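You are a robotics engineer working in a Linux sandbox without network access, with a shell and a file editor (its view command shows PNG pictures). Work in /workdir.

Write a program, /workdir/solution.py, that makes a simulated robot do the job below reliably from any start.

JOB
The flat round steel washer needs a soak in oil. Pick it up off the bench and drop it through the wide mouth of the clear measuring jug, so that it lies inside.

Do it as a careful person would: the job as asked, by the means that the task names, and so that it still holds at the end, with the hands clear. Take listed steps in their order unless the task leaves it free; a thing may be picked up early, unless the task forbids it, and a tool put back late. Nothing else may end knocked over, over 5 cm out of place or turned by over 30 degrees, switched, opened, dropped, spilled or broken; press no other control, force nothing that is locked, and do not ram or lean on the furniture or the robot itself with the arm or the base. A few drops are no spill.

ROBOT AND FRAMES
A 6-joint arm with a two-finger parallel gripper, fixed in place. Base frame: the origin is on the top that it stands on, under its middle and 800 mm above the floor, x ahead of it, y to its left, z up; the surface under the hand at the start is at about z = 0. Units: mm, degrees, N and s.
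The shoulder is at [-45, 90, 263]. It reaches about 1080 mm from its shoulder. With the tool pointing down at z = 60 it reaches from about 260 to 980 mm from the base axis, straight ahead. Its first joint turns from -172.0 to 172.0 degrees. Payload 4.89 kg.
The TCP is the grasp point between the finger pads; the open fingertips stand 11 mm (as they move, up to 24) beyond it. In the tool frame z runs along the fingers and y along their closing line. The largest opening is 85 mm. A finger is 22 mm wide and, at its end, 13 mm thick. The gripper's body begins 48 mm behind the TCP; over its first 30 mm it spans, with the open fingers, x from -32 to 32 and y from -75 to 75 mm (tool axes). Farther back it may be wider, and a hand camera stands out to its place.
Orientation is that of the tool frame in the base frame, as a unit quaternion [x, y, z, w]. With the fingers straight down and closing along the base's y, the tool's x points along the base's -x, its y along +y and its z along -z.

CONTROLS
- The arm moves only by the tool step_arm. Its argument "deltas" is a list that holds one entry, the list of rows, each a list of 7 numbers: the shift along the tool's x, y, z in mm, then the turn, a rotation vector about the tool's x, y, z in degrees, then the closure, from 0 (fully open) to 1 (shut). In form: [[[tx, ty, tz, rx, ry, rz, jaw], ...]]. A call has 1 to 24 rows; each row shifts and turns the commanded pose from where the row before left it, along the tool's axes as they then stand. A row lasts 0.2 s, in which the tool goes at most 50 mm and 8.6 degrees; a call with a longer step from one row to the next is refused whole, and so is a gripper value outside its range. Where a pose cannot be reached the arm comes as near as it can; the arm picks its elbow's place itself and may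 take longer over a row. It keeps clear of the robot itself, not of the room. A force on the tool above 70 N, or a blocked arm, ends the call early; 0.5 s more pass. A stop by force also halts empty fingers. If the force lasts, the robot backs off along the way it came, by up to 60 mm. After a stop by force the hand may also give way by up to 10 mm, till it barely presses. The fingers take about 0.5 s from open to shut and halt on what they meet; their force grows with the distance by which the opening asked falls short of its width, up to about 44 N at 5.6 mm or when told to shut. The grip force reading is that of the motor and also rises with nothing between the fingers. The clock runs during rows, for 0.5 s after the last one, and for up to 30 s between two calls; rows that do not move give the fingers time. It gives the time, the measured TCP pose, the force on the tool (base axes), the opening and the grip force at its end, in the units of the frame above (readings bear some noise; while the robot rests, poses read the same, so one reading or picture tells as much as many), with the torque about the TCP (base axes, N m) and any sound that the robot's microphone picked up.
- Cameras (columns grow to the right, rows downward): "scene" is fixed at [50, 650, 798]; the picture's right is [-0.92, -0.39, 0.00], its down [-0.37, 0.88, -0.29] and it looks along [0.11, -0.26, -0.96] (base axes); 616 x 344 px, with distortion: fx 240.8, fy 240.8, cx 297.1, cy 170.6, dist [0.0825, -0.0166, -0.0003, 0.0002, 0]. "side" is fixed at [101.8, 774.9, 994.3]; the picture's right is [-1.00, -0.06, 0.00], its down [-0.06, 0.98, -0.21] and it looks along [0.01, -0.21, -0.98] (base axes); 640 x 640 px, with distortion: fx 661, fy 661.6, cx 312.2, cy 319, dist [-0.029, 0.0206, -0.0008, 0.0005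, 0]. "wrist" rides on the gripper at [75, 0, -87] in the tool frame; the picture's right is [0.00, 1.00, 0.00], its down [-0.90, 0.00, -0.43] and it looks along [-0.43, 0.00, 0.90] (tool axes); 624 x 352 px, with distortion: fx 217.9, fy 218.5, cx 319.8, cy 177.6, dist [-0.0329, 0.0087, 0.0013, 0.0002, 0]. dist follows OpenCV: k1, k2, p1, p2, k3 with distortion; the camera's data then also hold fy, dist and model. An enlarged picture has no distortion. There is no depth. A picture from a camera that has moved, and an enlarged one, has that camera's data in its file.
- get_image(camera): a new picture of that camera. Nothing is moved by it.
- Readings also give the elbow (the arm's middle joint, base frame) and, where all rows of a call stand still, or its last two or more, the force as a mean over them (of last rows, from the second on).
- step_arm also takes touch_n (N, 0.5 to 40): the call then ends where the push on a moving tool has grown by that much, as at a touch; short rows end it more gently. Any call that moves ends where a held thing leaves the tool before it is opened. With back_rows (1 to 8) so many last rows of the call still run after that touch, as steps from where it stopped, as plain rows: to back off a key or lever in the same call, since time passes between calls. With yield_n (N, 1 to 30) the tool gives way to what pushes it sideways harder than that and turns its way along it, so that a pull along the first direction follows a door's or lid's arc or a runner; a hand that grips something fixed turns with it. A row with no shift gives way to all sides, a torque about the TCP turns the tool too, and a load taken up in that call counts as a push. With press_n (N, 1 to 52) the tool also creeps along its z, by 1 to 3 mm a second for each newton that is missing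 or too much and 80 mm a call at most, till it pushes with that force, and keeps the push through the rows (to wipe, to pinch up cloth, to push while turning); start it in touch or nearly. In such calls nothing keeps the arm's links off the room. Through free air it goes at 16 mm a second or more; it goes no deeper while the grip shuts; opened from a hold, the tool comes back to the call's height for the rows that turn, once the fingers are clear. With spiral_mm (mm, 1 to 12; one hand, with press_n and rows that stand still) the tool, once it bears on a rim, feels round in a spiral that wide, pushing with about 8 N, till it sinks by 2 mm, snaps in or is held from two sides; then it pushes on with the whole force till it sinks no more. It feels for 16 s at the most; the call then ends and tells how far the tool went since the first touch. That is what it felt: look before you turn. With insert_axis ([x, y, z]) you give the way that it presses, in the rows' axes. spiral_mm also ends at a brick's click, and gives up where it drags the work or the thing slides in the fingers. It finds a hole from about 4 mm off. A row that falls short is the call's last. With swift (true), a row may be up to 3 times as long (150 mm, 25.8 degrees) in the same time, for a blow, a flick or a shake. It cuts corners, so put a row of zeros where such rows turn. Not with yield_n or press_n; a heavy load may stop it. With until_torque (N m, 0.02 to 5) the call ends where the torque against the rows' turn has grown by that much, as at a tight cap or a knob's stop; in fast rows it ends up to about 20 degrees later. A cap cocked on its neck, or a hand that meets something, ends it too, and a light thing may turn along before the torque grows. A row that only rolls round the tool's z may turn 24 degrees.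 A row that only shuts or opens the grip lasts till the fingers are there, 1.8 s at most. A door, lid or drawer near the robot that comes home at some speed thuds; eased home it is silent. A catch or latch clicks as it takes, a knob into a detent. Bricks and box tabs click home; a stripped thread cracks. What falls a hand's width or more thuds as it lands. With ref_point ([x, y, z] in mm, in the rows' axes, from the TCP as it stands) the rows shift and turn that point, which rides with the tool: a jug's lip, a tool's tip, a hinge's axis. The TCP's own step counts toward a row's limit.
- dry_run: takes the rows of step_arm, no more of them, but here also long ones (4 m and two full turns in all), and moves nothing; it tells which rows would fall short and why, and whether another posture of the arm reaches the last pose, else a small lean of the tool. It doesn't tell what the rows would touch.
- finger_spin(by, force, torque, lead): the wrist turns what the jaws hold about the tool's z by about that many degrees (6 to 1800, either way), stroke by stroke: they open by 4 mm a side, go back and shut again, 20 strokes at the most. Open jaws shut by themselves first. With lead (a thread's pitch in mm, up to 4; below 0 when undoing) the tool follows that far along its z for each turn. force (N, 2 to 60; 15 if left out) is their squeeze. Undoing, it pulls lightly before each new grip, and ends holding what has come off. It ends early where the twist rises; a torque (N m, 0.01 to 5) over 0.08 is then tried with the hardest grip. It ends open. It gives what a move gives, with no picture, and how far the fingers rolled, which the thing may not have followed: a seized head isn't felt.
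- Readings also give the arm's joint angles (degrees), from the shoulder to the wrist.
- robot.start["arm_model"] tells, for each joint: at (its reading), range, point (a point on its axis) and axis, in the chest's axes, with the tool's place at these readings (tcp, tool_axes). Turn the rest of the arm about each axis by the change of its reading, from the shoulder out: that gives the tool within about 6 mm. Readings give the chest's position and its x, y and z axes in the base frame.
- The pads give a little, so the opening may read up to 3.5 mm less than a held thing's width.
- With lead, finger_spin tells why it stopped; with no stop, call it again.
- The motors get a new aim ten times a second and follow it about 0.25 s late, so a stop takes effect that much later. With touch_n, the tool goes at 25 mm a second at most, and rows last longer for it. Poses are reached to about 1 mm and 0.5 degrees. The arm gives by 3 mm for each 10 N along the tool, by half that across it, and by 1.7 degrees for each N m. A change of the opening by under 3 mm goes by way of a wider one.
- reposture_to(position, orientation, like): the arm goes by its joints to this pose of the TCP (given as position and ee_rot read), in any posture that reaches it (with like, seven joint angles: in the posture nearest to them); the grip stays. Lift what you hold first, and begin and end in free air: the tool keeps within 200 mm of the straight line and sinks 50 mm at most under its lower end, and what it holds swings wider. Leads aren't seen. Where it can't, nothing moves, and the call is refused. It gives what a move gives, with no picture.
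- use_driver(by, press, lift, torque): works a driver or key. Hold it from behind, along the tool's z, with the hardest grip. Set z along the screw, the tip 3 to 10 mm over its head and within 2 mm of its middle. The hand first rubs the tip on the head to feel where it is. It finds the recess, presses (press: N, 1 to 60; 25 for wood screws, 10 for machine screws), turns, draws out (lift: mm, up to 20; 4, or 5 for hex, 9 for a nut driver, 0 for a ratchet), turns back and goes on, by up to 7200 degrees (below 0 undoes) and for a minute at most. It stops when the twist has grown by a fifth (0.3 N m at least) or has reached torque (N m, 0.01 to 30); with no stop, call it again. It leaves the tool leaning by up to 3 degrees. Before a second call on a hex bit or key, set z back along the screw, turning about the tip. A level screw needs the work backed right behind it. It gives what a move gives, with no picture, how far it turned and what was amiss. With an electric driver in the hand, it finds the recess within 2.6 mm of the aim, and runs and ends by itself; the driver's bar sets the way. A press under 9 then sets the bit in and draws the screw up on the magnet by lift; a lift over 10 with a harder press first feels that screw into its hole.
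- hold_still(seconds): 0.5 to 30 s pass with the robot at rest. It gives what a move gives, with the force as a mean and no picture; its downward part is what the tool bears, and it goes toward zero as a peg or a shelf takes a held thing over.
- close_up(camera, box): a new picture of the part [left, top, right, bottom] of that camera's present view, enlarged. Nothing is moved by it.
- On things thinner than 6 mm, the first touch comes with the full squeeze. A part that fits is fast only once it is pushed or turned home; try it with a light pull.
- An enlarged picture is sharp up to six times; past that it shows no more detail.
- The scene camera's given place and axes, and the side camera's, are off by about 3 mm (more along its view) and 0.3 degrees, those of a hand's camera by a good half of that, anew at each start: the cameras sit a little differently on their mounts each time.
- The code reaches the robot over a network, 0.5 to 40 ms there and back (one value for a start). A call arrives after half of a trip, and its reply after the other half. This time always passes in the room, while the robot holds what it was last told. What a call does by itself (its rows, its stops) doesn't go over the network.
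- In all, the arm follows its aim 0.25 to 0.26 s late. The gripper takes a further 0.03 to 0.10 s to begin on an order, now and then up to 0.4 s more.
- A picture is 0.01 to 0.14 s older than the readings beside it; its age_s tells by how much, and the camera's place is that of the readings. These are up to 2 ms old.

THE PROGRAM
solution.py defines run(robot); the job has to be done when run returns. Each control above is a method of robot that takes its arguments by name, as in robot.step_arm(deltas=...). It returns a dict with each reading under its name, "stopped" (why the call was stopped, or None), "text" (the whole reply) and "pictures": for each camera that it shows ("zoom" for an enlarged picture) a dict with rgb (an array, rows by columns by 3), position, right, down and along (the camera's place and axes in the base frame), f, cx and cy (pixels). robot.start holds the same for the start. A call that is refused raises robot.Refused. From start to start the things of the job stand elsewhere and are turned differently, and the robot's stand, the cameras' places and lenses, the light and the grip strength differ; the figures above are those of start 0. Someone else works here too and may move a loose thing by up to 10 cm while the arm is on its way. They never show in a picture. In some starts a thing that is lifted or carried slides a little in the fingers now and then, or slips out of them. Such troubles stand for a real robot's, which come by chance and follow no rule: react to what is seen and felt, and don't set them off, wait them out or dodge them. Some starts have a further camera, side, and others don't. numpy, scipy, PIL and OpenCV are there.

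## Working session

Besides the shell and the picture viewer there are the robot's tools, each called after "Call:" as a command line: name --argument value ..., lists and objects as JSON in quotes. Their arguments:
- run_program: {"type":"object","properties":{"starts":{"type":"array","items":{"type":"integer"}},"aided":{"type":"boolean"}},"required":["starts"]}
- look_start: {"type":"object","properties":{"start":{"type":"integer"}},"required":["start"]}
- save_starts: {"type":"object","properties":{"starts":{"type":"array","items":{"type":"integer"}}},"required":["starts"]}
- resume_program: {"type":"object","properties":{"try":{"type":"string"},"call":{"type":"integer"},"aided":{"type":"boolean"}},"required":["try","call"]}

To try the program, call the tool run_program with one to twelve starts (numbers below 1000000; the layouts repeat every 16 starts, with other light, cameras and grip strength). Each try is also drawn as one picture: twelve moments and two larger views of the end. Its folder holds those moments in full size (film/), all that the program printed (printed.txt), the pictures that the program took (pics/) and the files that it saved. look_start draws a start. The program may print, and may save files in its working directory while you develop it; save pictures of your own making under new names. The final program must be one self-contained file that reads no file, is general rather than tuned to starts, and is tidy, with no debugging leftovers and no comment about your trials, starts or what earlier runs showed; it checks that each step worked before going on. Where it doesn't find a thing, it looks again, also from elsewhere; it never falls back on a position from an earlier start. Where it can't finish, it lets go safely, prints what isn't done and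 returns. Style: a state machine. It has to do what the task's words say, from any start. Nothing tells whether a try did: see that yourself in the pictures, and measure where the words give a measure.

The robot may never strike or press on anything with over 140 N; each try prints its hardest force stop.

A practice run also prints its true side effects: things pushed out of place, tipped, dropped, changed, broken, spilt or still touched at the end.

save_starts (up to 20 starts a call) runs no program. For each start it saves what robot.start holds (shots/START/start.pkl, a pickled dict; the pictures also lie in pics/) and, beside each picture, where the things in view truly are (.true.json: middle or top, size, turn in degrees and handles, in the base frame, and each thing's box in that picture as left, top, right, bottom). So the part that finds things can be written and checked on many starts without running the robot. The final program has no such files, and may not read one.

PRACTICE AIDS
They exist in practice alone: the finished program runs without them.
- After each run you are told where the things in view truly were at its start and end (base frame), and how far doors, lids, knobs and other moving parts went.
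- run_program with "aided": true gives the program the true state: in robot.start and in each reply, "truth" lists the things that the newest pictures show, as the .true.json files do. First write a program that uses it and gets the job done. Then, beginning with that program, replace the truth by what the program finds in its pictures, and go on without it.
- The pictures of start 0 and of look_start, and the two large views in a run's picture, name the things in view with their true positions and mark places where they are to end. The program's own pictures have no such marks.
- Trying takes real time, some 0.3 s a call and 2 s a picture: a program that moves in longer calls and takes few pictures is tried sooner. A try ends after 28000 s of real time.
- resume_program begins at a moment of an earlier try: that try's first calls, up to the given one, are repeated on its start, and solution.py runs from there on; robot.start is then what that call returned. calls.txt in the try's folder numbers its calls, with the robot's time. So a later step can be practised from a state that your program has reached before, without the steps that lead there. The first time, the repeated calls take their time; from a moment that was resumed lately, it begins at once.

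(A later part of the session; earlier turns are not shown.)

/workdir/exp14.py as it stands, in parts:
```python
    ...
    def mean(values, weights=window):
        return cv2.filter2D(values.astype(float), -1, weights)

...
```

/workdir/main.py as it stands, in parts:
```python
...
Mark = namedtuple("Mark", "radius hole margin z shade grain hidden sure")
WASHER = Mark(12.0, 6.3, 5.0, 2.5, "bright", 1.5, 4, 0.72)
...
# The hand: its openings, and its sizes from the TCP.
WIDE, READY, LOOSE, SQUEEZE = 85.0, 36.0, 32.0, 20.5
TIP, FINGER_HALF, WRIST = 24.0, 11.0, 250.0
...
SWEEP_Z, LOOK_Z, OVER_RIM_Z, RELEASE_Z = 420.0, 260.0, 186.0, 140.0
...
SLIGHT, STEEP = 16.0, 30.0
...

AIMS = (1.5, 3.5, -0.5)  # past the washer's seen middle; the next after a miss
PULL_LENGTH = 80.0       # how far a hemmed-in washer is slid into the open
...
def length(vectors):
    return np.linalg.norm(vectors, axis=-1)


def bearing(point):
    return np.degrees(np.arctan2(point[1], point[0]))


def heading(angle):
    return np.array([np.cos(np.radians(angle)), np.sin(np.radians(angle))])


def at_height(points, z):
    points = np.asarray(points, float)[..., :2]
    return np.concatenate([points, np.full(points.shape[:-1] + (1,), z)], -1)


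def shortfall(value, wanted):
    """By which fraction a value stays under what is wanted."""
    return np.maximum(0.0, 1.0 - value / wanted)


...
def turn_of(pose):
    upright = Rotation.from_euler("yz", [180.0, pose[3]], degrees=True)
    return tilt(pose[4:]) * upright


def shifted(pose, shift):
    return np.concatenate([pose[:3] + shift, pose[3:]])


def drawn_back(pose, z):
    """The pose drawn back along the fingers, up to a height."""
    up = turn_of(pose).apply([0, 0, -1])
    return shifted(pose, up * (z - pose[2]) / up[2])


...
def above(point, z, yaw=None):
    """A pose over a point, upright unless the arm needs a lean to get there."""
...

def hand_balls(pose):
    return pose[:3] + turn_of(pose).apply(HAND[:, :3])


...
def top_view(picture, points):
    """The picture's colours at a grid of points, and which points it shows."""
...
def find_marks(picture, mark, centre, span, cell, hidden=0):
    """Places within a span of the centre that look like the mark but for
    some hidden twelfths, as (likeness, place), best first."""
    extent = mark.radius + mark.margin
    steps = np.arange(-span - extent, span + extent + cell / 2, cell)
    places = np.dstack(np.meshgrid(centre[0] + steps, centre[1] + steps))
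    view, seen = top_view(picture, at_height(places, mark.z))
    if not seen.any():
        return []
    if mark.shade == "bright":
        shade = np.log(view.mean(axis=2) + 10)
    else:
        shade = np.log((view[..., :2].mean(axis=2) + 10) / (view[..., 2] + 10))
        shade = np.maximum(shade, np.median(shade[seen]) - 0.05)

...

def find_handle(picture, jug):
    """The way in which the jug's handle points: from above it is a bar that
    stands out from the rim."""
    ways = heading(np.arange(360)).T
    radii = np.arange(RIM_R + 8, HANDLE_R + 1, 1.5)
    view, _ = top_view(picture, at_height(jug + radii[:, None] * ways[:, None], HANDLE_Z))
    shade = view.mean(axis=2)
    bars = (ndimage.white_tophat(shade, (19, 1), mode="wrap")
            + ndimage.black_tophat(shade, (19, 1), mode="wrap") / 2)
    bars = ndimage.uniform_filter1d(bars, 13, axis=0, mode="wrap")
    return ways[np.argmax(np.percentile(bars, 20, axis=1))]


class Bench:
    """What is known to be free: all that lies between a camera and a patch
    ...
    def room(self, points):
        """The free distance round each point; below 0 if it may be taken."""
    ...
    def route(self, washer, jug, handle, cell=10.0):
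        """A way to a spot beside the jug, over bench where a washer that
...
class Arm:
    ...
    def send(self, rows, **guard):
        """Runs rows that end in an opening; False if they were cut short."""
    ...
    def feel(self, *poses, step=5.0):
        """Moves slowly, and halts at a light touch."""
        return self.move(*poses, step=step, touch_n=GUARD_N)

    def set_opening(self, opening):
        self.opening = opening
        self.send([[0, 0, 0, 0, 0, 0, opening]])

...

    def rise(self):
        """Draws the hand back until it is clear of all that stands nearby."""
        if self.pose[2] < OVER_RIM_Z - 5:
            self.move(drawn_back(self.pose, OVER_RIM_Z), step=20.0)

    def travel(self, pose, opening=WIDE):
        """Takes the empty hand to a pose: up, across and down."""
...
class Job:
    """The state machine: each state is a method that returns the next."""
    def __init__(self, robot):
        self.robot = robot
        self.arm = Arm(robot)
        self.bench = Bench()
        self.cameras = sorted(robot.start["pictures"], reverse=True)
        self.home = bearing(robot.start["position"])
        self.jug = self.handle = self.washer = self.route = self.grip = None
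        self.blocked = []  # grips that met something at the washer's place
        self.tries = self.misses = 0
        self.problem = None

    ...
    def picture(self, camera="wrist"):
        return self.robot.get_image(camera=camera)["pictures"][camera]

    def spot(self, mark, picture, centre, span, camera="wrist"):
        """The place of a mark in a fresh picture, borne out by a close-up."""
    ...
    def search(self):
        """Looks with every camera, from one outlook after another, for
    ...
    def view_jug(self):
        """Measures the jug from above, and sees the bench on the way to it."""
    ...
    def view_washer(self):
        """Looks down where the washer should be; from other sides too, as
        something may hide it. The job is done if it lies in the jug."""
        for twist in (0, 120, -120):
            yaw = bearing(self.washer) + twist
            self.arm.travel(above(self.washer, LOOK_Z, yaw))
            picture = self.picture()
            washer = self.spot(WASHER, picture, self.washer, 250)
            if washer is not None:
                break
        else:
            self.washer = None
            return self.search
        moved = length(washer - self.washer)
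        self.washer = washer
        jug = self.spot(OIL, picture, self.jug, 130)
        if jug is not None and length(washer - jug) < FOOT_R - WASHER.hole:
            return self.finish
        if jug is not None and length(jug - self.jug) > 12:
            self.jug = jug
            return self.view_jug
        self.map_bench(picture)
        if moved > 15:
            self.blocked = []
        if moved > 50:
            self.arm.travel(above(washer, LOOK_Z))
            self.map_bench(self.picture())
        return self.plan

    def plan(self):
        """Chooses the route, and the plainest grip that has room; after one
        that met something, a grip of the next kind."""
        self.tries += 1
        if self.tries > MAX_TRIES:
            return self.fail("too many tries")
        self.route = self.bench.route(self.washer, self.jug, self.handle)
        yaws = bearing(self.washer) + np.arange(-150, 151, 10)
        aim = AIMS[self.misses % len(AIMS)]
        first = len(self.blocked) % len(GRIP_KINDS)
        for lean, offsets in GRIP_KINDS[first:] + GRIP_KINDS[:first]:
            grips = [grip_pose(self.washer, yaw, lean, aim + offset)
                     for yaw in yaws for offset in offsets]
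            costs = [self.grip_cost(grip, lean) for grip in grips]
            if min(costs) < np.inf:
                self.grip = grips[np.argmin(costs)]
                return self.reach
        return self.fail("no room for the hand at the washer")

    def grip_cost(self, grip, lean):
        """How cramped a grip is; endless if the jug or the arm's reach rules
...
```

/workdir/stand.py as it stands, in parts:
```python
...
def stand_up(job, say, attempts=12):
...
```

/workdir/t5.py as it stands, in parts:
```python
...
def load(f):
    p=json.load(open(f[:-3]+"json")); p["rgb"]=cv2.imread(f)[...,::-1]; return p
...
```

View /workdir/v/a.png

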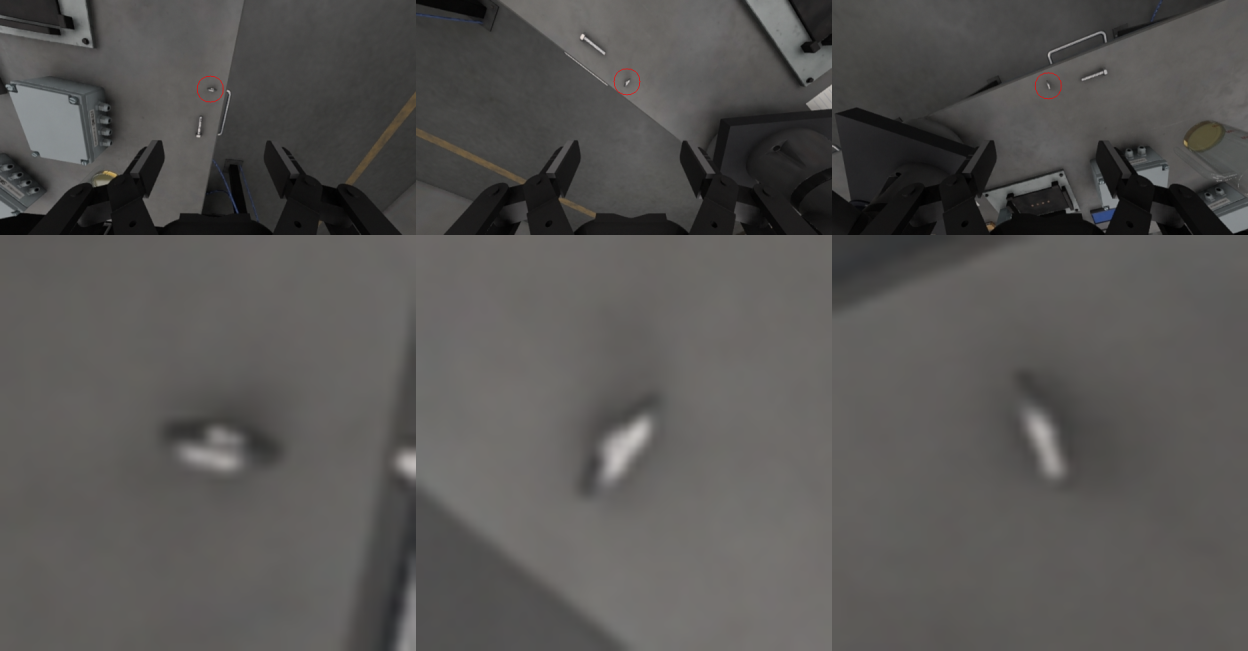

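```bash
cd /workdir && cat > exp23.py <<'E'

def run(robot):
    import pickle
    job = Job(robot); out = open('events.txt', 'w')
    say = lambda *a: print(*a, file=out, flush=True)
    job.search(); job.view_jug(); job.view_washer(); job.plan()
    def three(c):
        P = []
        for tw in (0, 120, -120):
            job.arm.travel(above(c, LOOK_Z, bearing(c) + tw)); P.append({k: v for k, v in job.picture().items()})
        return P
    sets = [('neg', three(job.route[-1]), job.route[-1], job.washer.copy())]
    w = stand_up(job, say, 6) if length(job.washer) < 640 else None
    if w is not None:
        for c in (w, w + [40, 90], w + [100, -40], job.route[-1]):
            sets.append(('pos', three(c), c, w))
    else:
        c = 520 * heading(bearing(job.washer)); sets.append(('neg', three(c), c, job.washer.copy()))
    pickle.dump((sets, job.bench.views), open('sets.pkl', 'wb'))
E
cat main.py stand.py exp23.py > solution.py
```

```text
(no output)
```

Call:
run_program --starts '[12,107,110,114,115,116,105,113]' --aided true

```text
start 12: the program ran to its end; ended at 239 s after 116 calls; force stops 0; side effects: none; picture: runs/040_start12/film.png
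truly, at the start (base frame, mm): washer middle [230.0, 317.0, 1.0], turned -64.0 degrees; measuring jug middle [682.0, 366.0, 73.0], turned -140.0 degrees; lid thumb screw middle [457.0, 169.0, 69.0], turned -139.0 degrees; lid thumb screw middle [531.0, 85.0, 69.0], turned -139.0 degrees; module lid middle [555.0, 180.0, 70.0], turned -139.0 degrees; red nest clamp middle [269.0, -169.0, 222.0], turned to 95.0 degrees (shut -2.0, open 95.0); lid thumb screw middle [579.0, 276.0, 69.0], turned -139.0 degrees; electronic module middle [547.0, 189.0, 30.0], turned -139.0 degrees; lid thumb screw middle [653.0, 191.0, 69.0], turned -139.0 degrees
truly, at the end (base frame, mm): washer middle [244.0, 331.0, 1.0], turned -70.0 degrees; measuring jug middle [682.0, 366.0, 73.0], turned -140.0 degrees; bolt middle [320.0, 387.0, 9.0], turned -135.0 degrees; lid thumb screw middle [457.0, 169.0, 69.0], turned -139.0 degrees; lid thumb screw middle [579.0, 276.0, 69.0], turned -139.0 degrees; module lid middle [555.0, 180.0, 70.0], turned -139.0 degrees; electronic module middle [547.0, 189.0, 30.0], turned -139.0 degrees; left bench drawer middle [403.0, 304.0, -125.0], slid to 0.0 (shut 0.0, open 360.0); lid thumb screw middle [531.0, 85.0, 69.0], turned -139.0 degrees
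truly, parts that move: red nest clamp turns from -2 (shut) to 95 (open) degrees: 95 at the start, 95 to 95 on the way, 95 at the end; left bench drawer slides from 0 (shut) to 360 (open) mm: 0 at the start, 0 to 0 on the way, 0 at the end

start 107: the program ran to its end; ended at 141 s after 77 calls; force stops 0; side effects: none; picture: runs/040_start107/film.png
truly, at the start (base frame, mm): washer middle [104.0, 520.0, 1.0], turned 120.0 degrees; measuring jug middle [213.0, 784.0, 73.0], turned -57.0 degrees; lid thumb screw middle [204.0, 493.0, 69.0], turned -94.0 degrees; bolt middle [40.0, 490.0, 9.0], turned -90.0 degrees; module lid middle [265.0, 570.0, 70.0], turned -94.0 degrees; lid thumb screw middle [315.0, 485.0, 69.0], turned -94.0 degrees; lid thumb screw middle [215.0, 655.0, 69.0], turned -94.0 degrees
truly, at the end (base frame, mm): washer middle [105.0, 521.0, 12.0], turned -21.0 degrees; measuring jug middle [213.0, 784.0, 73.0], turned -57.0 degrees; lid thumb screw middle [215.0, 655.0, 69.0], turned -94.0 degrees; module lid middle [265.0, 570.0, 70.0], turned -94.0 degrees; lid thumb screw middle [327.0, 647.0, 69.0], turned -94.0 degrees; lid thumb screw middle [204.0, 493.0, 69.0], turned -94.0 degrees; electronic module middle [253.0, 571.0, 30.0], turned -94.0 degrees; bolt middle [40.0, 490.0, 9.0], turned -90.0 degrees; lid thumb screw middle [315.0, 485.0, 69.0], turned -94.0 degrees; left bench drawer middle [70.0, 550.0, -125.0], slid to 0.0 (shut 0.0, open 360.0)
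truly, parts that move: left bench drawer slides from 0 (shut) to 360 (open) mm: 0 at the start, 0 to 0 on the way, 0 at the end; red nest clamp turns from -2 (shut) to 95 (open) degrees: 95 at the start, 95 to 95 on the way, 95 at the end; contact pins slides from 0 (shut) to 2 (open) mm: -0 at the start, -0 to -0 on the way, -0 at the end; bench scale tare button slides from 0 (shut) to 2 (open) mm: -0 at the start, -0 to -0 on the way, -0 at the end

start 110: the program ran to its end; ended at 166 s after 84 calls; force stops 0; side effects: none; picture: runs/040_start110/film.png
truly, at the start (base frame, mm): washer middle [17.0, 536.0, 1.0], turned -84.0 degrees; measuring jug middle [151.0, 895.0, 73.0], turned -134.0 degrees; bolt middle [-134.0, 500.0, 9.0], turned -90.0 degrees
truly, at the end (base frame, mm): washer middle [17.0, 536.0, 12.0], turned -23.0 degrees; measuring jug middle [151.0, 895.0, 73.0], turned -134.0 degrees; lid thumb screw middle [165.0, 605.0, 69.0], turned -94.0 degrees; lid thumb screw middle [277.0, 597.0, 69.0], turned -94.0 degrees; lid thumb screw middle [416.0, 846.0, 69.0], turned -66.0 degrees; module lid middle [215.0, 520.0, 70.0], turned -94.0 degrees; lid thumb screw middle [482.0, 698.0, 69.0], turned -66.0 degrees; module lid middle [500.0, 795.0, 70.0], turned -66.0 degrees; electronic module middle [203.0, 521.0, 30.0], turned -94.0 degrees; electronic module middle [489.0, 790.0, 30.0], turned -66.0 degrees; lid thumb screw middle [518.0, 892.0, 69.0], turned -66.0 degrees; lid thumb screw middle [154.0, 443.0, 69.0], turned -94.0 degrees; lid thumb screw middle [265.0, 435.0, 69.0], turned -94.0 degrees
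truly, parts that move: left bench drawer slides from 0 (shut) to 360 (open) mm: 0 at the start, 0 to 0 on the way, 0 at the end; contact pins slides from 0 (shut) to 2 (open) mm: -0 at the start, -0 to -0 on the way, -0 at the end

start 114: the program ran to its end; ended at 125 s after 70 calls; force stops 0; side effects: none; picture: runs/040_start114/film.png
truly, at the start (base frame, mm): washer middle [345.0, 404.0, 1.0], turned 115.0 degrees; measuring jug middle [700.0, 311.0, 73.0], turned 80.0 degrees
truly, at the end (base frame, mm): washer middle [346.0, 407.0, 12.0], turned 115.0 degrees; measuring jug middle [700.0, 311.0, 73.0], turned 80.0 degrees; lid thumb screw middle [544.0, 240.0, 69.0], turned -139.0 degrees; lid thumb screw middle [618.0, 156.0, 69.0], turned -139.0 degrees; module lid middle [520.0, 145.0, 70.0], turned -139.0 degrees; electronic module middle [512.0, 154.0, 30.0], turned -139.0 degrees; lid thumb screw middle [422.0, 134.0, 69.0], turned -139.0 degrees; lid thumb screw middle [892.0, 234.0, 69.0], turned -111.0 degrees; lid thumb screw middle [495.0, 50.0, 69.0], turned -139.0 degrees; bolt middle [264.0, 373.0, 9.0], turned -135.0 degrees; lid thumb screw middle [834.0, 82.0, 69.0], turned -111.0 degrees
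truly, parts that move: left bench drawer slides from 0 (shut) to 360 (open) mm: 0 at the start, 0 to 0 on the way, 0 at the end

start 115: the program ran to its end; ended at 261 s after 124 calls; force stops 0; side effects: none; picture: runs/040_start115/film.png
truly, at the start (base frame, mm): washer middle [56.0, 450.0, 1.0], turned 45.0 degrees; measuring jug middle [265.0, 754.0, 73.0], turned 171.0 degrees; lid thumb screw middle [204.0, 443.0, 69.0], turned -94.0 degrees; module lid middle [265.0, 520.0, 70.0], turned -94.0 degrees; lid thumb screw middle [215.0, 605.0, 69.0], turned -94.0 degrees; lid thumb screw middle [315.0, 435.0, 69.0], turned -94.0 degrees; lid thumb screw middle [327.0, 597.0, 69.0], turned -94.0 degrees; electronic module middle [253.0, 521.0, 30.0], turned -94.0 degrees
truly, at the end (base frame, mm): washer middle [53.0, 448.0, 12.0], turned -23.0 degrees; measuring jug middle [265.0, 754.0, 73.0], turned 171.0 degrees; lid thumb screw middle [215.0, 605.0, 69.0], turned -94.0 degrees; lid thumb screw middle [327.0, 597.0, 69.0], turned -94.0 degrees; module lid middle [265.0, 520.0, 70.0], turned -94.0 degrees; lid thumb screw middle [204.0, 443.0, 69.0], turned -94.0 degrees; electronic module middle [253.0, 521.0, 30.0], turned -94.0 degrees; bolt middle [8.0, 500.0, 9.0], turned -90.0 degrees; lid thumb screw middle [315.0, 435.0, 69.0], turned -94.0 degrees; lid thumb screw middle [466.0, 846.0, 69.0], turned -66.0 degrees; lid thumb screw middle [532.0, 698.0, 69.0], turned -66.0 degrees; left bench drawer middle [70.0, 500.0, -125.0], slid to 0.0 (shut 0.0, open 360.0)
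truly, parts that move: left bench drawer slides from 0 (shut) to 360 (open) mm: 0 at the start, 0 to 0 on the way, 0 at the end; red nest clamp turns from -2 (shut) to 95 (open) degrees: 95 at the start, 95 to 95 on the way, 95 at the end; contact pins slides from 0 (shut) to 2 (open) mm: -0 at the start, -0 to -0 on the way, -0 at the end

start 116: the program ran to its end; ended at 167 s after 83 calls; force stops 0; side effects: none; picture: runs/040_start116/film.png
truly, at the start (base frame, mm): washer middle [358.0, 488.0, 1.0], turned -147.0 degrees; measuring jug middle [712.0, 504.0, 73.0], turned 114.0 degrees; lid thumb screw middle [495.0, 120.0, 69.0], turned -139.0 degrees; module lid middle [520.0, 216.0, 70.0], turned -139.0 degrees; lid thumb screw middle [618.0, 227.0, 69.0], turned -139.0 degrees; lid thumb screw middle [422.0, 205.0, 69.0], turned -139.0 degrees; lid thumb screw middle [544.0, 311.0, 69.0], turned -139.0 degrees; electronic module middle [512.0, 225.0, 30.0], turned -139.0 degrees; ink pad middle [633.0, -17.0, 8.0], turned -135.0 degrees; red nest clamp middle [234.0, -134.0, 222.0], turned to 95.0 degrees (shut -2.0, open 95.0); lid thumb screw middle [834.0, 153.0, 69.0], turned -111.0 degrees; bench scale tare button middle [432.0, -165.0, 19.0], slid to -0.0 (shut 0.0, open 2.0)
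truly, at the end (base frame, mm): washer middle [359.0, 488.0, 12.0], turned 128.0 degrees; measuring jug middle [712.0, 504.0, 73.0], turned 114.0 degrees; lid thumb screw middle [544.0, 311.0, 69.0], turned -139.0 degrees; bolt middle [414.0, 429.0, 9.0], turned -135.0 degrees; lid thumb screw middle [618.0, 227.0, 69.0], turned -139.0 degrees; module lid middle [520.0, 216.0, 70.0], turned -139.0 degrees; electronic module middle [512.0, 225.0, 30.0], turned -139.0 degrees; lid thumb screw middle [422.0, 205.0, 69.0], turned -139.0 degrees; lid thumb screw middle [495.0, 120.0, 69.0], turned -139.0 degrees
truly, parts that move: red nest clamp turns from -2 (shut) to 95 (open) degrees: 95 at the start, 95 to 95 on the way, 95 at the end; bench scale tare button slides from 0 (shut) to 2 (open) mm: -0 at the start, -0 to -0 on the way, -0 at the end; left bench drawer slides from 0 (shut) to 360 (open) mm: 0 at the start, 0 to 0 on the way, 0 at the end

start 105: the program ran to its end; ended at 35 s after 25 calls; force stops 0; side effects: none; picture: runs/040_start105/film.png
truly, at the start (base frame, mm): washer middle [81.0, 663.0, 1.0], turned -71.0 degrees; measuring jug middle [265.0, 669.0, 73.0], turned 178.0 degrees; lid thumb screw middle [215.0, 555.0, 69.0], turned -94.0 degrees; lid thumb screw middle [327.0, 547.0, 69.0], turned -94.0 degrees; module lid middle [265.0, 470.0, 70.0], turned -94.0 degrees; lid thumb screw middle [204.0, 393.0, 69.0], turned -94.0 degrees; lid thumb screw middle [315.0, 385.0, 69.0], turned -94.0 degrees; electronic module middle [253.0, 471.0, 30.0], turned -94.0 degrees; lid thumb screw middle [532.0, 648.0, 69.0], turned -66.0 degrees; lid thumb screw middle [466.0, 796.0, 69.0], turned -66.0 degrees
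truly, at the end (base frame, mm): washer middle [81.0, 663.0, 1.0], turned -71.0 degrees; measuring jug middle [265.0, 669.0, 73.0], turned 178.0 degrees; lid thumb screw middle [215.0, 555.0, 69.0], turned -94.0 degrees; lid thumb screw middle [204.0, 393.0, 69.0], turned -94.0 degrees; module lid middle [265.0, 470.0, 70.0], turned -94.0 degrees; bolt middle [-69.0, 450.0, 9.0], turned -90.0 degrees; electronic module middle [253.0, 471.0, 30.0], turned -94.0 degrees; lid thumb screw middle [315.0, 385.0, 69.0], turned -94.0 degrees; left bench drawer middle [70.0, 450.0, -125.0], slid to 0.0 (shut 0.0, open 360.0)
truly, parts that move: left bench drawer slides from 0 (shut) to 360 (open) mm: 0 at the start, 0 to 0 on the way, 0 at the end

start 113: the program ran to its end; ended at 35 s after 25 calls; force stops 0; side effects: none; picture: runs/040_start113/film.png
truly, at the start (base frame, mm): washer middle [-20.0, 744.0, 1.0], turned 11.0 degrees; measuring jug middle [118.0, 785.0, 73.0], turned -114.0 degrees; lid thumb screw middle [165.0, 555.0, 69.0], turned -94.0 degrees; bolt middle [-10.0, 571.0, 9.0], turned -90.0 degrees; lid thumb screw middle [154.0, 393.0, 69.0], turned -94.0 degrees; module lid middle [215.0, 470.0, 70.0], turned -94.0 degrees; lid thumb screw middle [277.0, 547.0, 69.0], turned -94.0 degrees; electronic module middle [203.0, 471.0, 30.0], turned -94.0 degrees; lid thumb screw middle [265.0, 385.0, 69.0], turned -94.0 degrees
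truly, at the end (base frame, mm): washer middle [-20.0, 744.0, 1.0], turned 11.0 degrees; measuring jug middle [118.0, 785.0, 73.0], turned -114.0 degrees; lid thumb screw middle [165.0, 555.0, 69.0], turned -94.0 degrees; bolt middle [-10.0, 571.0, 9.0], turned -90.0 degrees; lid thumb screw middle [154.0, 393.0, 69.0], turned -94.0 degrees; module lid middle [215.0, 470.0, 70.0], turned -94.0 degrees; electronic module middle [203.0, 471.0, 30.0], turned -94.0 degrees; lid thumb screw middle [277.0, 547.0, 69.0], turned -94.0 degrees; lid thumb screw middle [265.0, 385.0, 69.0], turned -94.0 degrees; left bench drawer middle [20.0, 450.0, -125.0], slid to 0.0 (shut 0.0, open 360.0)
truly, parts that move: left bench drawer slides from 0 (shut) to 360 (open) mm: 0 at the start, 0 to 0 on the way, 0 at the end
```

```bash
cd /workdir; cat > t14.py <<'E'
import pickle,glob,numpy as np,cv2,sys,main as M
from t5 import load
S=[]
for f in sorted(glob.glob('runs/040_*/sets.pkl')):
    sets,views=pickle.load(open(f,'rb')); b=M.Bench(); b.views=views
    S+=[(f[14:17].strip('/s'),k,P,c,w,b) for k,P,c,w in sets]
P,w,views=pickle.load(open('runs/034_start14/stand.pkl','rb')); b=M.Bench(); b.views=views
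S+=[('14','pos',P[i:i+3],w+o,w,b) for i,o in ((0,[0,0]),(3,[60,30]),(6,[-50,-80]))]
b=S[0][5]; S.append(('108','pos',[load('runs/037_start108/pics/%03d_wrist.png'%n) for n in (39,42,46)],np.array([231.,319]),np.array([236.,325]),b))
if __name__=='__main__':
  for rad,mar,z in ((4,14,21),(4,20,21),(5,20,20),(5,26,20)):
    G=M.Mark(rad,0,mar,z,'bright',1.5,0,.5); pos=[];neg=[]
    for n,k,P,c,w,b in S:
        H=[M.find_marks(p,G,c,250,G.grain) for p in P]
        if k=='pos': pos.append(''.join('%d'%(10*max([s for s,pl in h if M.length(pl-w)<8],default=0)) for h in H))
        for i,h in enumerate(H):
            for s,pl in h:
                if M.length(pl-w)<25: continue
                votes=sum(any(M.length(pl-q)<8 for _,q in h2) for h2 in H); room=int(b.room(M.at_height([pl],0))[0])
                neg.append((votes,room>5,round(float(s),2),n,pl.round().astype(int).tolist(),room))
    print(rad,mar,z,*pos); print('   neg',len(neg),'2+votes',sum(x[0]>1 for x in neg),'on bench',sum(x[1] for x in neg),[x[:1]+x[2:] for x in sorted(neg,key=lambda x:(x[1],x[0],x[2]))[::-1][:6]])
E
time python3 t14.py
```

```text
4 14 21 404 000 540 000 554 000 450 000 040 000 000 000 665 500 665 000 555 004 504 000 565 605 055 555
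   neg 406 2+votes 324 on bench 16 [(1, 0.55, '12', [691, 277], 36), (1, 0.55, '105', [175, 610], 56), (1, 0.53, '110', [120, 865], 6), (1, 0.51, '113', [178, 694], 56), (1, 0.51, '110', [57, 921], 39), (1, 0.51, '105', [220, 655], 6)]
4 20 21 000 000 000 000 000 000 040 000 000 000 000 000 554 000 554 000 000 000 000 000 450 500 004 040
   neg 129 2+votes 80 on bench 4 [(1, 0.49, '105', [175, 610], 56), (1, 0.47, '113', [178, 694], 56), (1, 0.47, '110', [119, 866], 6), (1, 0.46, '12', [691, 277], 36), (3, 0.68, '115', [306, 263], -20), (3, 0.66, '115', [308, 258], -20)]
5 20 20 000 000 000 000 000 000 000 000 000 000 000 000 450 000 500 000 000 000 000 000 000 000 000 000
   neg 226 2+votes 162 on bench 8 [(1, 0.51, '113', [180, 694], 56), (1, 0.51, '105', [175, 610], 55), (1, 0.48, '12', [692, 278], 35), (1, 0.47, '12', [648, 281], 22), (1, 0.47, '110', [58, 920], 38), (1, 0.46, '110', [58, 920], 38)]
5 26 20 000 000 000 000 000 000 000 000 000 000 000 000 000 000 000 000 000 000 000 000 000 000 000 000
   neg 31 2+votes 24 on bench 2 [(1, 0.47, '105', [175, 610], 55), (1, 0.46, '113', [180, 694], 56), (3, 0.66, '115', [307, 262], -20), (3, 0.61, '115', [308, 259], -20), (3, 0.56, '115', [310, 262], -20), (3, 0.55, '107', [311, 312], -20)]
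real	0m29.647s
user	0m25.851s
sys	0m4.865s
```

```bash
cd /workdir && cat > t15.py <<'E'
import numpy as np,cv2,main as M
from scipy import ndimage
from t14 import S
def maps(P,c,cell=2.,span=260,z=14,ri=12,r0=19,r1=30,sig=5.,floor=.02):
    steps=np.arange(-span,span+1,cell); places=np.dstack(np.meshgrid(c[0]+steps,c[1]+steps))
    n=int(r1/cell); r=cell*np.hypot(*np.mgrid[-n:n+1,-n:n+1]); out=[]
    for p in P:
        view,seen=M.top_view(p,M.at_height(places,z)); sh=np.log(view.mean(2)+10)
        e=(sh-cv2.GaussianBlur(sh,(0,0),sig/cell))**2
        f=lambda k: np.sqrt(np.abs(cv2.filter2D(e,-1,k/k.sum())))
        out.append(seen*f((r<ri)*1.)/(f(((r>r0)&(r<r1))*1.)+floor))
    return places,np.array(out)
for kw in (dict(),dict(sig=3.),dict(sig=3.,r0=17,r1=26),dict(sig=3.,floor=.01),dict(sig=3.,z=18,r0=17,r1=28,floor=.01)):
    pos=[];neg=[];err=[]
    for n,k,P,c,w,b in S:
        places,m=maps(P,c,**kw); m=np.median(m,axis=0)
        pk=(m==ndimage.maximum_filter(m,15))&(m>.8)
        best=0
        for s,pl in zip(m[pk],places[pk]):
            room=int(b.room(M.at_height([pl],0))[0])
            if M.length(pl-w)<15:
                if k=='pos': best=max(best,s); err.append(M.length(pl-w))
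            else: neg.append((room>5,round(float(s),1),n,pl.round().astype(int).tolist(),room))
        if k=='pos': pos.append('%.1f'%best)
    print(kw,*pos,'err %.1f %.1f'%(np.mean(err),np.max(err))); print('   neg',len(neg),[x[1:] for x in sorted(neg)[::-1][:5]],'offbench',[x[1:] for x in sorted(neg)[::-1] if not x[0]][:2])
E
time python3 t15.py
```

```text
{} 5.5 7.7 5.4 0.0 6.8 7.5 6.0 0.0 5.5 5.8 6.7 2.4 5.9 6.1 5.5 1.3 4.5 5.7 4.2 4.5 4.8 5.2 5.7 5.7 err 4.5 13.5
   neg 1319 [(8.1, '12', [245, 336], 30), (1.8, '110', [29, 562], 79), (1.8, '110', [17, 552], 88), (1.8, '107', [291, 784], 11), (1.8, '107', [115, 534], 39)] offbench [(4.8, '115', [313, 252], -20), (4.6, '107', [315, 301], -20)]
{'sig': 3.0} 5.1 7.1 5.0 0.0 6.1 7.2 5.7 0.0 4.8 5.2 6.0 2.3 4.8 5.3 4.7 1.3 3.6 4.5 3.4 3.9 3.9 4.1 4.7 5.1 err 3.8 12.1
   neg 1239 [(7.0, '12', [245, 336], 30), (1.9, '115', [65, 461], 46), (1.8, '110', [17, 552], 88), (1.7, '110', [29, 562], 79), (1.7, '107', [291, 784], 11)] offbench [(4.0, '108', [383, 59], -20), (4.0, '107', [311, 299], -20)]
{'sig': 3.0, 'r0': 17, 'r1': 26} 5.0 6.7 5.0 1.5 6.0 6.8 5.6 1.7 4.7 5.2 5.7 2.3 4.8 5.1 4.6 1.3 3.6 4.4 3.3 3.5 3.8 3.9 4.5 5.2 err 4.4 12.3
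   neg 1358 [(5.9, '12', [245, 336], 30), (1.6, '110', [29, 560], 79), (1.6, '107', [293, 786], 11), (1.5, '114', [662, 129], 31), (1.5, '107', [-85, 1012], 10)] offbench [(5.4, '108', [383, 59], -20), (4.3, '115', [311, 206], -20)]
{'sig': 3.0, 'floor': 0.01} 8.1 11.5 7.7 0.0 9.8 11.7 9.1 0.0 7.7 8.6 9.8 2.6 7.7 8.4 7.4 1.5 6.0 7.6 5.8 6.1 6.5 6.8 7.9 8.2 err 4.4 13.5
   neg 1456 [(11.9, '12', [245, 336], 30), (2.2, '115', [65, 461], 46), (2.0, '110', [21, 556], 86), (2.0, '107', [293, 786], 11), (1.9, '110', [29, 562], 79)] offbench [(5.2, '107', [311, 299], -20), (5.0, '115', [313, 252], -20)]
{'sig': 3.0, 'z': 18, 'r0': 17, 'r1': 28, 'floor': 0.01} 7.7 10.2 7.3 0.0 9.7 9.9 8.6 0.0 7.7 8.4 9.3 5.5 7.6 7.9 7.2 1.4 6.0 7.3 5.6 5.5 6.3 6.4 7.5 8.1 err 4.6 12.4
   neg 1507 [(8.8, '12', [243, 338], 28), (2.2, '114', [644, 677], 7), (2.1, '115', [63, 463], 43), (2.0, '12', [690, 696], 6), (2.0, '116', [659, 500], 7)] offbench [(8.6, '108', [381, 59], -20), (5.5, '107', [313, 301], -20)]
real	0m25.269s
user	0m23.649s
sys	0m1.796s
```

```bash
cd /workdir && python3 - <<'E'
s = open('main.py').read()
def rep(a, b):
    global s
    assert s.count(a) == 1, (a, s.count(a))
    s = s.replace(a, b)

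rep('''def shortfall(value, wanted):''', '''def grid(centre, span, cell):
    steps = np.arange(-span, span + cell / 2, cell)
    return np.dstack(np.meshgrid(centre[0] + steps, centre[1] + steps))


def shortfall(value, wanted):''')
rep('''    steps = np.arange(-span - extent, span + extent + cell / 2, cell)
    places = np.dstack(np.meshgrid(centre[0] + steps, centre[1] + steps))
''', '''    places = grid(centre, span + extent, cell)
''')
rep('''def hand_balls(pose):''', '''def nip_pose(washer, yaw, lean):
    """Fingertips halfway up a standing washer. The hand leans along the
    fingers' closing line."""
    pose = np.array([0.0, 0.0, 0.0, yaw, *(lean * heading(yaw + 90))])
    tips = at_height(washer, WASHER.radius + 1)
    return shifted(pose, tips - turn_of(pose).apply([0, 0, TIP]))


def hand_balls(pose):''')
rep('''def find_handle(picture, jug):''', '''def find_glint(pictures, bench, centre, span, cell=2.0):
    """The place of a lone glint on the bare bench that most of the pictures
    show: so the washer looks from above when it stands on its rim."""
    places = grid(centre, span, cell)
    r = length(grid([0, 0], 30, cell))
    windows = np.exp(-(r / 8) ** 2), (19 < r) * (r < 30) * 1.0
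    scores = []
    for picture in pictures:
        view, seen = top_view(picture, at_height(places, WASHER.radius + 2))
        shade = np.log(view.mean(axis=2) + 10)
        detail = (shade - cv2.GaussianBlur(shade, (0, 0), 5 / cell)) ** 2
        inside, around = (np.sqrt(np.abs(cv2.filter2D(detail, -1, window / window.sum())))
                          for window in windows)
        scores.append(seen * inside / (around + 0.02))
    places = places.reshape(-1, 2)
    score = np.median(scores, axis=0).ravel() * (bench.room(at_height(places, 0.0)) > 10)
    return places[np.argmax(score)] if score.max() > 3.5 else None


def find_handle(picture, jug):''')
rep('''    def rise(self):''', '''    def nip(self):
        """Shuts the fingers slowly, and opens them again."""
        self.send([[0, 0, 0, 0, 0, 0, gap] for gap in np.linspace(READY, 0, 13)])
        self.set_opening(ROOMY)

    def rise(self):''')
rep('WIDE, READY, LOOSE, SQUEEZE = 85.0, 36.0, 32.0, 20.5', 'WIDE, ROOMY, READY, LOOSE, SQUEEZE = 85.0, 46.0, 36.0, 32.0, 20.5')
rep('''        self.tries = self.misses = 0
''', '''        self.tries = self.misses = self.nips = 0
''')
rep('''        for twist in (0, 120, -120):
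            yaw = bearing(self.washer) + twist
            self.arm.travel(above(self.washer, LOOK_Z, yaw))
            picture = self.picture()
            washer = self.spot(WASHER, picture, self.washer, 250)
            if washer is not None:
                break
        else:
            self.washer = None
            return self.search
''', '''        pictures = []
        for twist in (0, 120, -120):
            yaw = bearing(self.washer) + twist
            self.arm.travel(above(self.washer, LOOK_Z, yaw))
            picture = self.picture()
            pictures.append(picture)
            washer = self.spot(WASHER, picture, self.washer, 250)
            if washer is not None:
                break
        else:
            self.washer = find_glint(pictures, self.bench, self.washer, 250)
            return self.search if self.washer is None else self.topple
''')
rep('''    def plan(self):''', '''    def topple(self):
        """Lays flat a washer that stands on its rim: leaning fingers nip it
        and let it fall. Each attempt comes from another side."""
        if self.nips == len(NIP_TWISTS):
            self.washer = None
            return self.search
        yaw = bearing(self.washer) + NIP_TWISTS[self.nips]
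        self.nips += 1
        self.route, self.blocked = self.washer[None], []
        nips = [nip_pose(self.washer, yaw + twist, lean)
                for twist in (-15, 0, 15) for lean in (-SLIGHT, SLIGHT)]
        costs = [self.grip_cost(nip, SLIGHT) for nip in nips]
        if min(costs) == np.inf:
            return self.topple
        nip = nips[np.argmin(costs)]
        self.arm.travel(drawn_back(nip, OVER_RIM_Z), ROOMY)
        if self.arm.feel(nip):
            self.arm.nip()
        return self.view_washer

    def plan(self):''')
rep('''AIMS = (1.5, 3.5, -0.5)  # past''', '''# The hand's turn at each attempt to lay flat a washer that stands on its rim.
NIP_TWISTS = (0, 60, -60, 120, -120)

AIMS = (1.5, 3.5, -0.5)  # past''')
open('main.py', 'w').write(s)
E
cat > t16.py <<'E'
import numpy as np,main as M
from t14 import S
for n,k,P,c,w,b in S:
    g=M.find_glint(P,b,c,250)
    print(n,k,'d%.0f'%M.length(c-w),None if g is None else '%.0f'%M.length(g-w),end=' | ')
E
python3 t16.py
cat > exp24.py <<'E'

def run(robot):
    job = Job(robot); out = open('events.txt', 'w')
    say = lambda *a: print(*a, file=out, flush=True)
    rng = np.random.default_rng(int(abs(robot.start['position'][0]) * 10))
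    def truth():
        t = [t for t in robot.get_image(camera='wrist')['truth'] if t['name'] == 'washer']
        return t and (t[0]['centre'], t[0]['tilt'])
    job.search(); job.view_jug(); job.view_washer(); home = job.washer.copy()
    for i in range(5):
        job.washer = home if length(job.washer - home) < 25 else job.washer
        w = stand_up(job, lambda *a: None, 5)
        if w is None: say('no stand'); job.view_washer(); continue
        job.nips = 0; job.washer = w + rng.uniform(-70, 70, 2); say('STANDS', w)
        state = job.view_washer
        while state in (job.view_washer, job.topple):
            name = state.__name__; state = state()
            if name == 'topple': say('   nip', job.nips, job.washer.round(), job.arm.pose.round().tolist(), truth())
        say('  ->', state.__name__, job.washer)
        if state != job.plan: return
    while state: state = state()
    say('end', job.problem)
E
cat main.py stand.py exp24.py > solution.py
```

```text
105 neg d135 9 | 105 neg d143 1 | 107 neg d233 None | 107 pos d0 3 | 107 pos d98 3 | 107 pos d108 3 | 107 pos d235 None | 110 neg d312 None | 110 pos d0 4 | 110 pos d98 4 | 110 pos d108 2 | 110 pos d313 None | 113 neg d10 6 | 113 neg d220 2 | 114 neg d250 None | 114 pos d0 3 | 114 pos d98 3 | 114 pos d108 4 | 114 pos d250 2 | 115 neg d251 None | 115 pos d0 0 | 115 pos d98 3 | 115 pos d108 2 | 115 pos d252 None | 116 neg d221 14 | 116 pos d0 2 | 116 pos d98 4 | 116 pos d108 4 | 116 pos d221 8 | 12 neg d368 None | 12 neg d127 24 | 14 pos d0 2 | 14 pos d67 3 | 14 pos d94 4 | 108 pos d8 None | 
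```

Call:
run_program --starts '[107,110,114,116]' --aided true

```text
start 107: the program ran to its end; ended at 629 s after 340 calls; force stops 0; side effects: none; picture: runs/041_start107/film.png
truly, at the start (base frame, mm): washer middle [104.0, 520.0, 1.0], turned 120.0 degrees; measuring jug middle [213.0, 784.0, 73.0], turned -57.0 degrees; lid thumb screw middle [204.0, 493.0, 69.0], turned -94.0 degrees; bolt middle [40.0, 490.0, 9.0], turned -90.0 degrees; module lid middle [265.0, 570.0, 70.0], turned -94.0 degrees; lid thumb screw middle [315.0, 485.0, 69.0], turned -94.0 degrees; lid thumb screw middle [215.0, 655.0, 69.0], turned -94.0 degrees
truly, at the end (base frame, mm): washer middle [212.0, 800.0, 5.0], turned 150.0 degrees; measuring jug middle [216.0, 785.0, 73.0], turned -57.0 degrees; lid thumb screw middle [216.0, 655.0, 69.0], turned -94.0 degrees; lid thumb screw middle [327.0, 647.0, 69.0], turned -94.0 degrees; module lid middle [266.0, 570.0, 70.0], turned -94.0 degrees; lid thumb screw middle [466.0, 896.0, 69.0], turned -66.0 degrees; electronic module middle [254.0, 571.0, 30.0], turned -94.0 degrees; lid thumb screw middle [204.0, 493.0, 69.0], turned -94.0 degrees; lid thumb screw middle [532.0, 748.0, 69.0], turned -66.0 degrees; lid thumb screw middle [316.0, 485.0, 69.0], turned -94.0 degrees; module lid middle [550.0, 845.0, 70.0], turned -66.0 degrees; electronic module middle [539.0, 840.0, 30.0], turned -66.0 degrees; lid thumb screw middle [568.0, 942.0, 69.0], turned -66.0 degrees
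truly, parts that move: red nest clamp turns from -2 (shut) to 95 (open) degrees: 95 at the start, 95 to 95 on the way, 95 at the end; bench scale tare button slides from 0 (shut) to 2 (open) mm: -0 at the start, -0 to -0 on the way, -0 at the end; contact pins slides from 0 (shut) to 2 (open) mm: -0 at the start, -0 to -0 on the way, -0 at the end; left bench drawer slides from 0 (shut) to 360 (open) mm: 0 at the start, 0 to 0 on the way, 0 at the end

start 110: the program ran to its end; ended at 506 s after 269 calls; force stops 0; side effects: none; picture: runs/041_start110/film.png
truly, at the start (base frame, mm): washer middle [17.0, 536.0, 1.0], turned -84.0 degrees; measuring jug middle [151.0, 895.0, 73.0], turned -134.0 degrees; bolt middle [-134.0, 500.0, 9.0], turned -90.0 degrees
truly, at the end (base frame, mm): washer middle [163.0, 913.0, 5.0], turned 67.0 degrees; measuring jug middle [151.0, 895.0, 73.0], turned -134.0 degrees; lid thumb screw middle [416.0, 846.0, 69.0], turned -66.0 degrees; lid thumb screw middle [165.0, 605.0, 69.0], turned -94.0 degrees; lid thumb screw middle [277.0, 597.0, 69.0], turned -94.0 degrees; lid thumb screw middle [518.0, 892.0, 69.0], turned -66.0 degrees; module lid middle [500.0, 795.0, 70.0], turned -66.0 degrees; lid thumb screw middle [482.0, 698.0, 69.0], turned -66.0 degrees; electronic module middle [489.0, 790.0, 30.0], turned -66.0 degrees
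truly, parts that move: left bench drawer slides from 0 (shut) to 360 (open) mm: 0 at the start, 0 to 0 on the way, 0 at the end; contact pins slides from 0 (shut) to 2 (open) mm: -0 at the start, -0 to -0 on the way, -0 at the end

start 114: the program ran to its end; ended at 533 s after 267 calls; force stops 0; side effects: washer on the floor; picture: runs/041_start114/film.png
truly, at the start (base frame, mm): washer middle [345.0, 404.0, 1.0], turned 115.0 degrees; measuring jug middle [700.0, 311.0, 73.0], turned 80.0 degrees
truly, at the end (base frame, mm): washer middle [-487.0, 1140.0, -788.0], turned 137.0 degrees; measuring jug middle [700.0, 311.0, 73.0], turned 80.0 degrees; bolt middle [264.0, 373.0, 9.0], turned -135.0 degrees; lid thumb screw middle [544.0, 240.0, 69.0], turned -139.0 degrees; lid thumb screw middle [422.0, 134.0, 69.0], turned -139.0 degrees; module lid middle [520.0, 145.0, 70.0], turned -139.0 degrees; electronic module middle [512.0, 154.0, 30.0], turned -139.0 degrees; left bench drawer middle [368.0, 269.0, -125.0], slid to 0.0 (shut 0.0, open 360.0); lid thumb screw middle [618.0, 156.0, 69.0], turned -139.0 degrees; lid thumb screw middle [495.0, 50.0, 69.0], turned -139.0 degrees
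truly, parts that move: left bench drawer slides from 0 (shut) to 360 (open) mm: 0 at the start, 0 to 0 on the way, 0 at the end

start 116: the program ran to its end; ended at 581 s after 307 calls; force stops 0; side effects: none; picture: runs/041_start116/film.png
truly, at the start (base frame, mm): washer middle [358.0, 488.0, 1.0], turned -147.0 degrees; measuring jug middle [712.0, 504.0, 73.0], turned 114.0 degrees; lid thumb screw middle [495.0, 120.0, 69.0], turned -139.0 degrees; module lid middle [520.0, 216.0, 70.0], turned -139.0 degrees; lid thumb screw middle [618.0, 227.0, 69.0], turned -139.0 degrees; lid thumb screw middle [422.0, 205.0, 69.0], turned -139.0 degrees; lid thumb screw middle [544.0, 311.0, 69.0], turned -139.0 degrees; electronic module middle [512.0, 225.0, 30.0], turned -139.0 degrees; ink pad middle [633.0, -17.0, 8.0], turned -135.0 degrees; red nest clamp middle [234.0, -134.0, 222.0], turned to 95.0 degrees (shut -2.0, open 95.0); lid thumb screw middle [834.0, 153.0, 69.0], turned -111.0 degrees; bench scale tare button middle [432.0, -165.0, 19.0], slid to -0.0 (shut 0.0, open 2.0)
truly, at the end (base frame, mm): washer middle [719.0, 491.0, 5.0], turned 82.0 degrees; measuring jug middle [712.0, 504.0, 73.0], turned 114.0 degrees; lid thumb screw middle [544.0, 311.0, 69.0], turned -139.0 degrees; lid thumb screw middle [892.0, 304.0, 69.0], turned -111.0 degrees; lid thumb screw middle [618.0, 227.0, 69.0], turned -139.0 degrees; module lid middle [520.0, 216.0, 70.0], turned -139.0 degrees; module lid middle [916.0, 209.0, 70.0], turned -111.0 degrees; lid thumb screw middle [834.0, 153.0, 69.0], turned -111.0 degrees; bolt middle [414.0, 429.0, 9.0], turned -135.0 degrees; lid thumb screw middle [997.0, 264.0, 69.0],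 turned -111.0 degrees; electronic module middle [904.0, 213.0, 30.0], turned -111.0 degrees; electronic module middle [512.0, 225.0, 30.0], turned -139.0 degrees
truly, parts that move: red nest clamp turns from -2 (shut) to 95 (open) degrees: 95 at the start, 95 to 95 on the way, 95 at the end; bench scale tare button slides from 0 (shut) to 2 (open) mm: -0 at the start, -0 to -0 on the way, -0 at the end; left bench drawer slides from 0 (shut) to 360 (open) mm: 0 at the start, 0 to 0 on the way, 0 at the end
```

```bash
cd /workdir; for d in runs/041_*; do echo == $d; cat $d/events.txt | sed 's/\.0//g; s/, /,/g'; done
```

```text
== runs/041_start107
STANDS [103. 521.]
   nip 1 [105. 523.] [98,526,34,64,-14,7] ([102,520,12],90)
   nip 2 [101. 519.] [102,526,37,154,8,15] ([104,526,1],180)
  -> plan [103.34960744 5287707835]
STANDS [106. 521.]
   nip 1 [107. 522.] [100,520,34,63,-14,7] ([100,527,1],180)
  -> plan [ 98.94501311 528.18028268]
STANDS [105. 520.]
   nip 1 [109. 521.] [104,526,35,63,-14,7] ([100,522,1],180)
  -> plan [ 98.78680165 523.86346323]
STANDS [102. 522.]
   nip 1 [102. 523.] [96,527,35,64,-14,7] ([87,517,1],180)
  -> plan [ 86.39357134 518.73078406]
STANDS [103. 518.]
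   nip 1 [104. 519.] [96,521,40,63,-14,7] ([115,514,1],180)
  -> plan [113.66266182 516.19789328]
end None
== runs/041_start110
STANDS [ 17. 535.]
   nip 1 [ 18. 534.] [12,532,35,88,-16,0] ([10,534,1],180)
  -> plan [  9.80429974 534.52761964]
STANDS [ 18. 535.]
   nip 1 [ 20. 535.] [14,536,34,88,-16,0] ([19,534,1],180)
  -> plan [ 19.19717476 533.95863542]
STANDS [ 19. 537.]
   nip 1 [ 23. 540.] [17,541,36,87,-16,1] ([15,539,1],180)
  -> plan [ 14.79143552 539.13747726]
STANDS [ 17. 536.]
   nip 1 [ 21. 537.] [13,538,38,88,-16,1] ([38,535,12],90)
   nip 2 [ 43. 537.] [37,532,35,130,-12,-10] ([37,529,1],0)
  -> plan [ 36.8758596  529.25227028]
STANDS [ 13. 534.]
   nip 1 [ 13. 534.] [6,532,35,89,-16,0] ([4,537,1],0)
  -> plan [  4.31314355 537.5361172 ]
end None
== runs/041_start114
STANDS [345. 407.]
   nip 1 [348. 408.] [353,405,35,65,14,-7] ([332,421,1],0)
  -> plan [333.50426275 423.21368404]
STANDS [344. 405.]
   nip 1 [345. 408.] [351,405,35,65,15,-6] ([344,406,12],90)
   nip 2 [345. 406.] [351,407,35,95,16,1] ([354,406,1],0)
  -> plan [3552115966 408.28894136]
STANDS [346. 406.]
   nip 1 [347. 406.] [354,403,35,65,15,-7] ([347,405,12],90)
   nip 2 [349. 406.] [357,406,35,94,16,1] ([359,405,1],0)
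  -> plan [360.40047495 407.68937207]
STANDS [347. 406.]
   nip 1 [347. 408.] [352,406,34,65,14,-7] ([342,412,1],0)
  -> plan [343.44866565 413.89930259]
STANDS [345. 406.]
   nip 1 [347. 409.] [355,406,45,65,14,-7] ([297,433,12],90)
  -> search None
== runs/041_start116
STANDS [358. 487.]
   nip 1 [357. 484.] [361,483,36,68,15,-6] ([364,486,1],0)
  -> plan [365.92559945 486.70682446]
STANDS [357. 490.]
   nip 1 [359. 491.] [366,487,45,69,15,-6] ([349,493,12],90)
   nip 2 [351. 491.] [358,492,34,99,16,3] ([343,500,1],0)
  -> plan [343.67081123 500.47872041]
STANDS [358. 489.]
   nip 1 [358. 491.] [364,489,36,69,15,-6] ([357,489,12],90)
   nip 2 [358. 489.] [364,491,35,114,15,6] ([366,493,1],0)
  -> plan [367.23061522 493.55721606]
STANDS [359. 488.]
   nip 1 [361. 489.] [366,487,35,68,15,-6] ([359,489,12],90)
   nip 2 [359. 487.] [365,494,35,114,15,6] ([368,491,1],0)
  -> plan [370.18029359 492.33666776]
STANDS [357. 491.]
   nip 1 [359. 491.] [365,488,35,69,15,-6] ([362,477,1],0)
  -> plan [363.97920281 477.94690059]
end None
```

```bash
cd /workdir && python3 - <<'E'
import re
s = open('main.py').read()
def rep(a, b):
    global s
    assert s.count(a) == 1, (a, s.count(a))
    s = s.replace(a, b)
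def cut(a, b, new=''):
    global s
    i = s.index(a); j = s.index(b, i); s = s[:i] + new + s[j:]
cut('def nip_pose', 'def hand_balls')
cut('    def nip(self)', '    def rise(self)')
cut('    def topple(self)', '    def plan(self)', '''    def topple(self):
        """Lays flat a washer that stands on its rim: the open fingers come
        down round it, and one of them brushes it over towards open bench."""
        if self.topples == len(BRUSH_TWISTS):
            self.washer = None
            return self.search
        yaw = bearing(self.washer) + BRUSH_TWISTS[self.topples]
        self.topples += 1
        self.route, self.blocked = self.washer[None], []
        start = above(self.washer, TIP + WASHER.radius, yaw)
        ends = [shifted(start, at_height(BRUSH_LENGTH * heading(yaw + side), 0.0))
                for side in (-90, 90)]
        costs = [self.grip_cost(pose, 0.0) for pose in ends]
        if self.grip_cost(start, 0.0) + min(costs) == np.inf:
            return self.topple
        self.arm.travel(drawn_back(start, OVER_RIM_Z), ROOMY)
        if self.arm.feel(start):
            self.arm.feel(ends[np.argmin(costs)], step=3.0)
        return self.view_washer

''')
rep('self.nips = 0', 'self.topples = 0')
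rep('''# The hand's turn at each attempt to lay flat a washer that stands on its rim.
NIP_TWISTS = (0, 60, -60, 120, -120)
''', '''# Laying flat a washer that stands on its rim: the length of the stroke, and
# the hand's turn at one attempt after another.
BRUSH_LENGTH = 32.0
BRUSH_TWISTS = (0, 60, -60, 120, -120)
''')
open('main.py', 'w').write(s)
E
sed -i 's/job.nips/job.topples/g' exp24.py; sed -i "s/b=S\[0\]\[5\]/b=[x for x in S if x[0]=='12'][0][5]/" t14.py; python3 t16.py | tr '|' '\n' | tail -2; cat main.py stand.py exp24.py > solution.py
```

```text
 108 pos d8 1 
 
```

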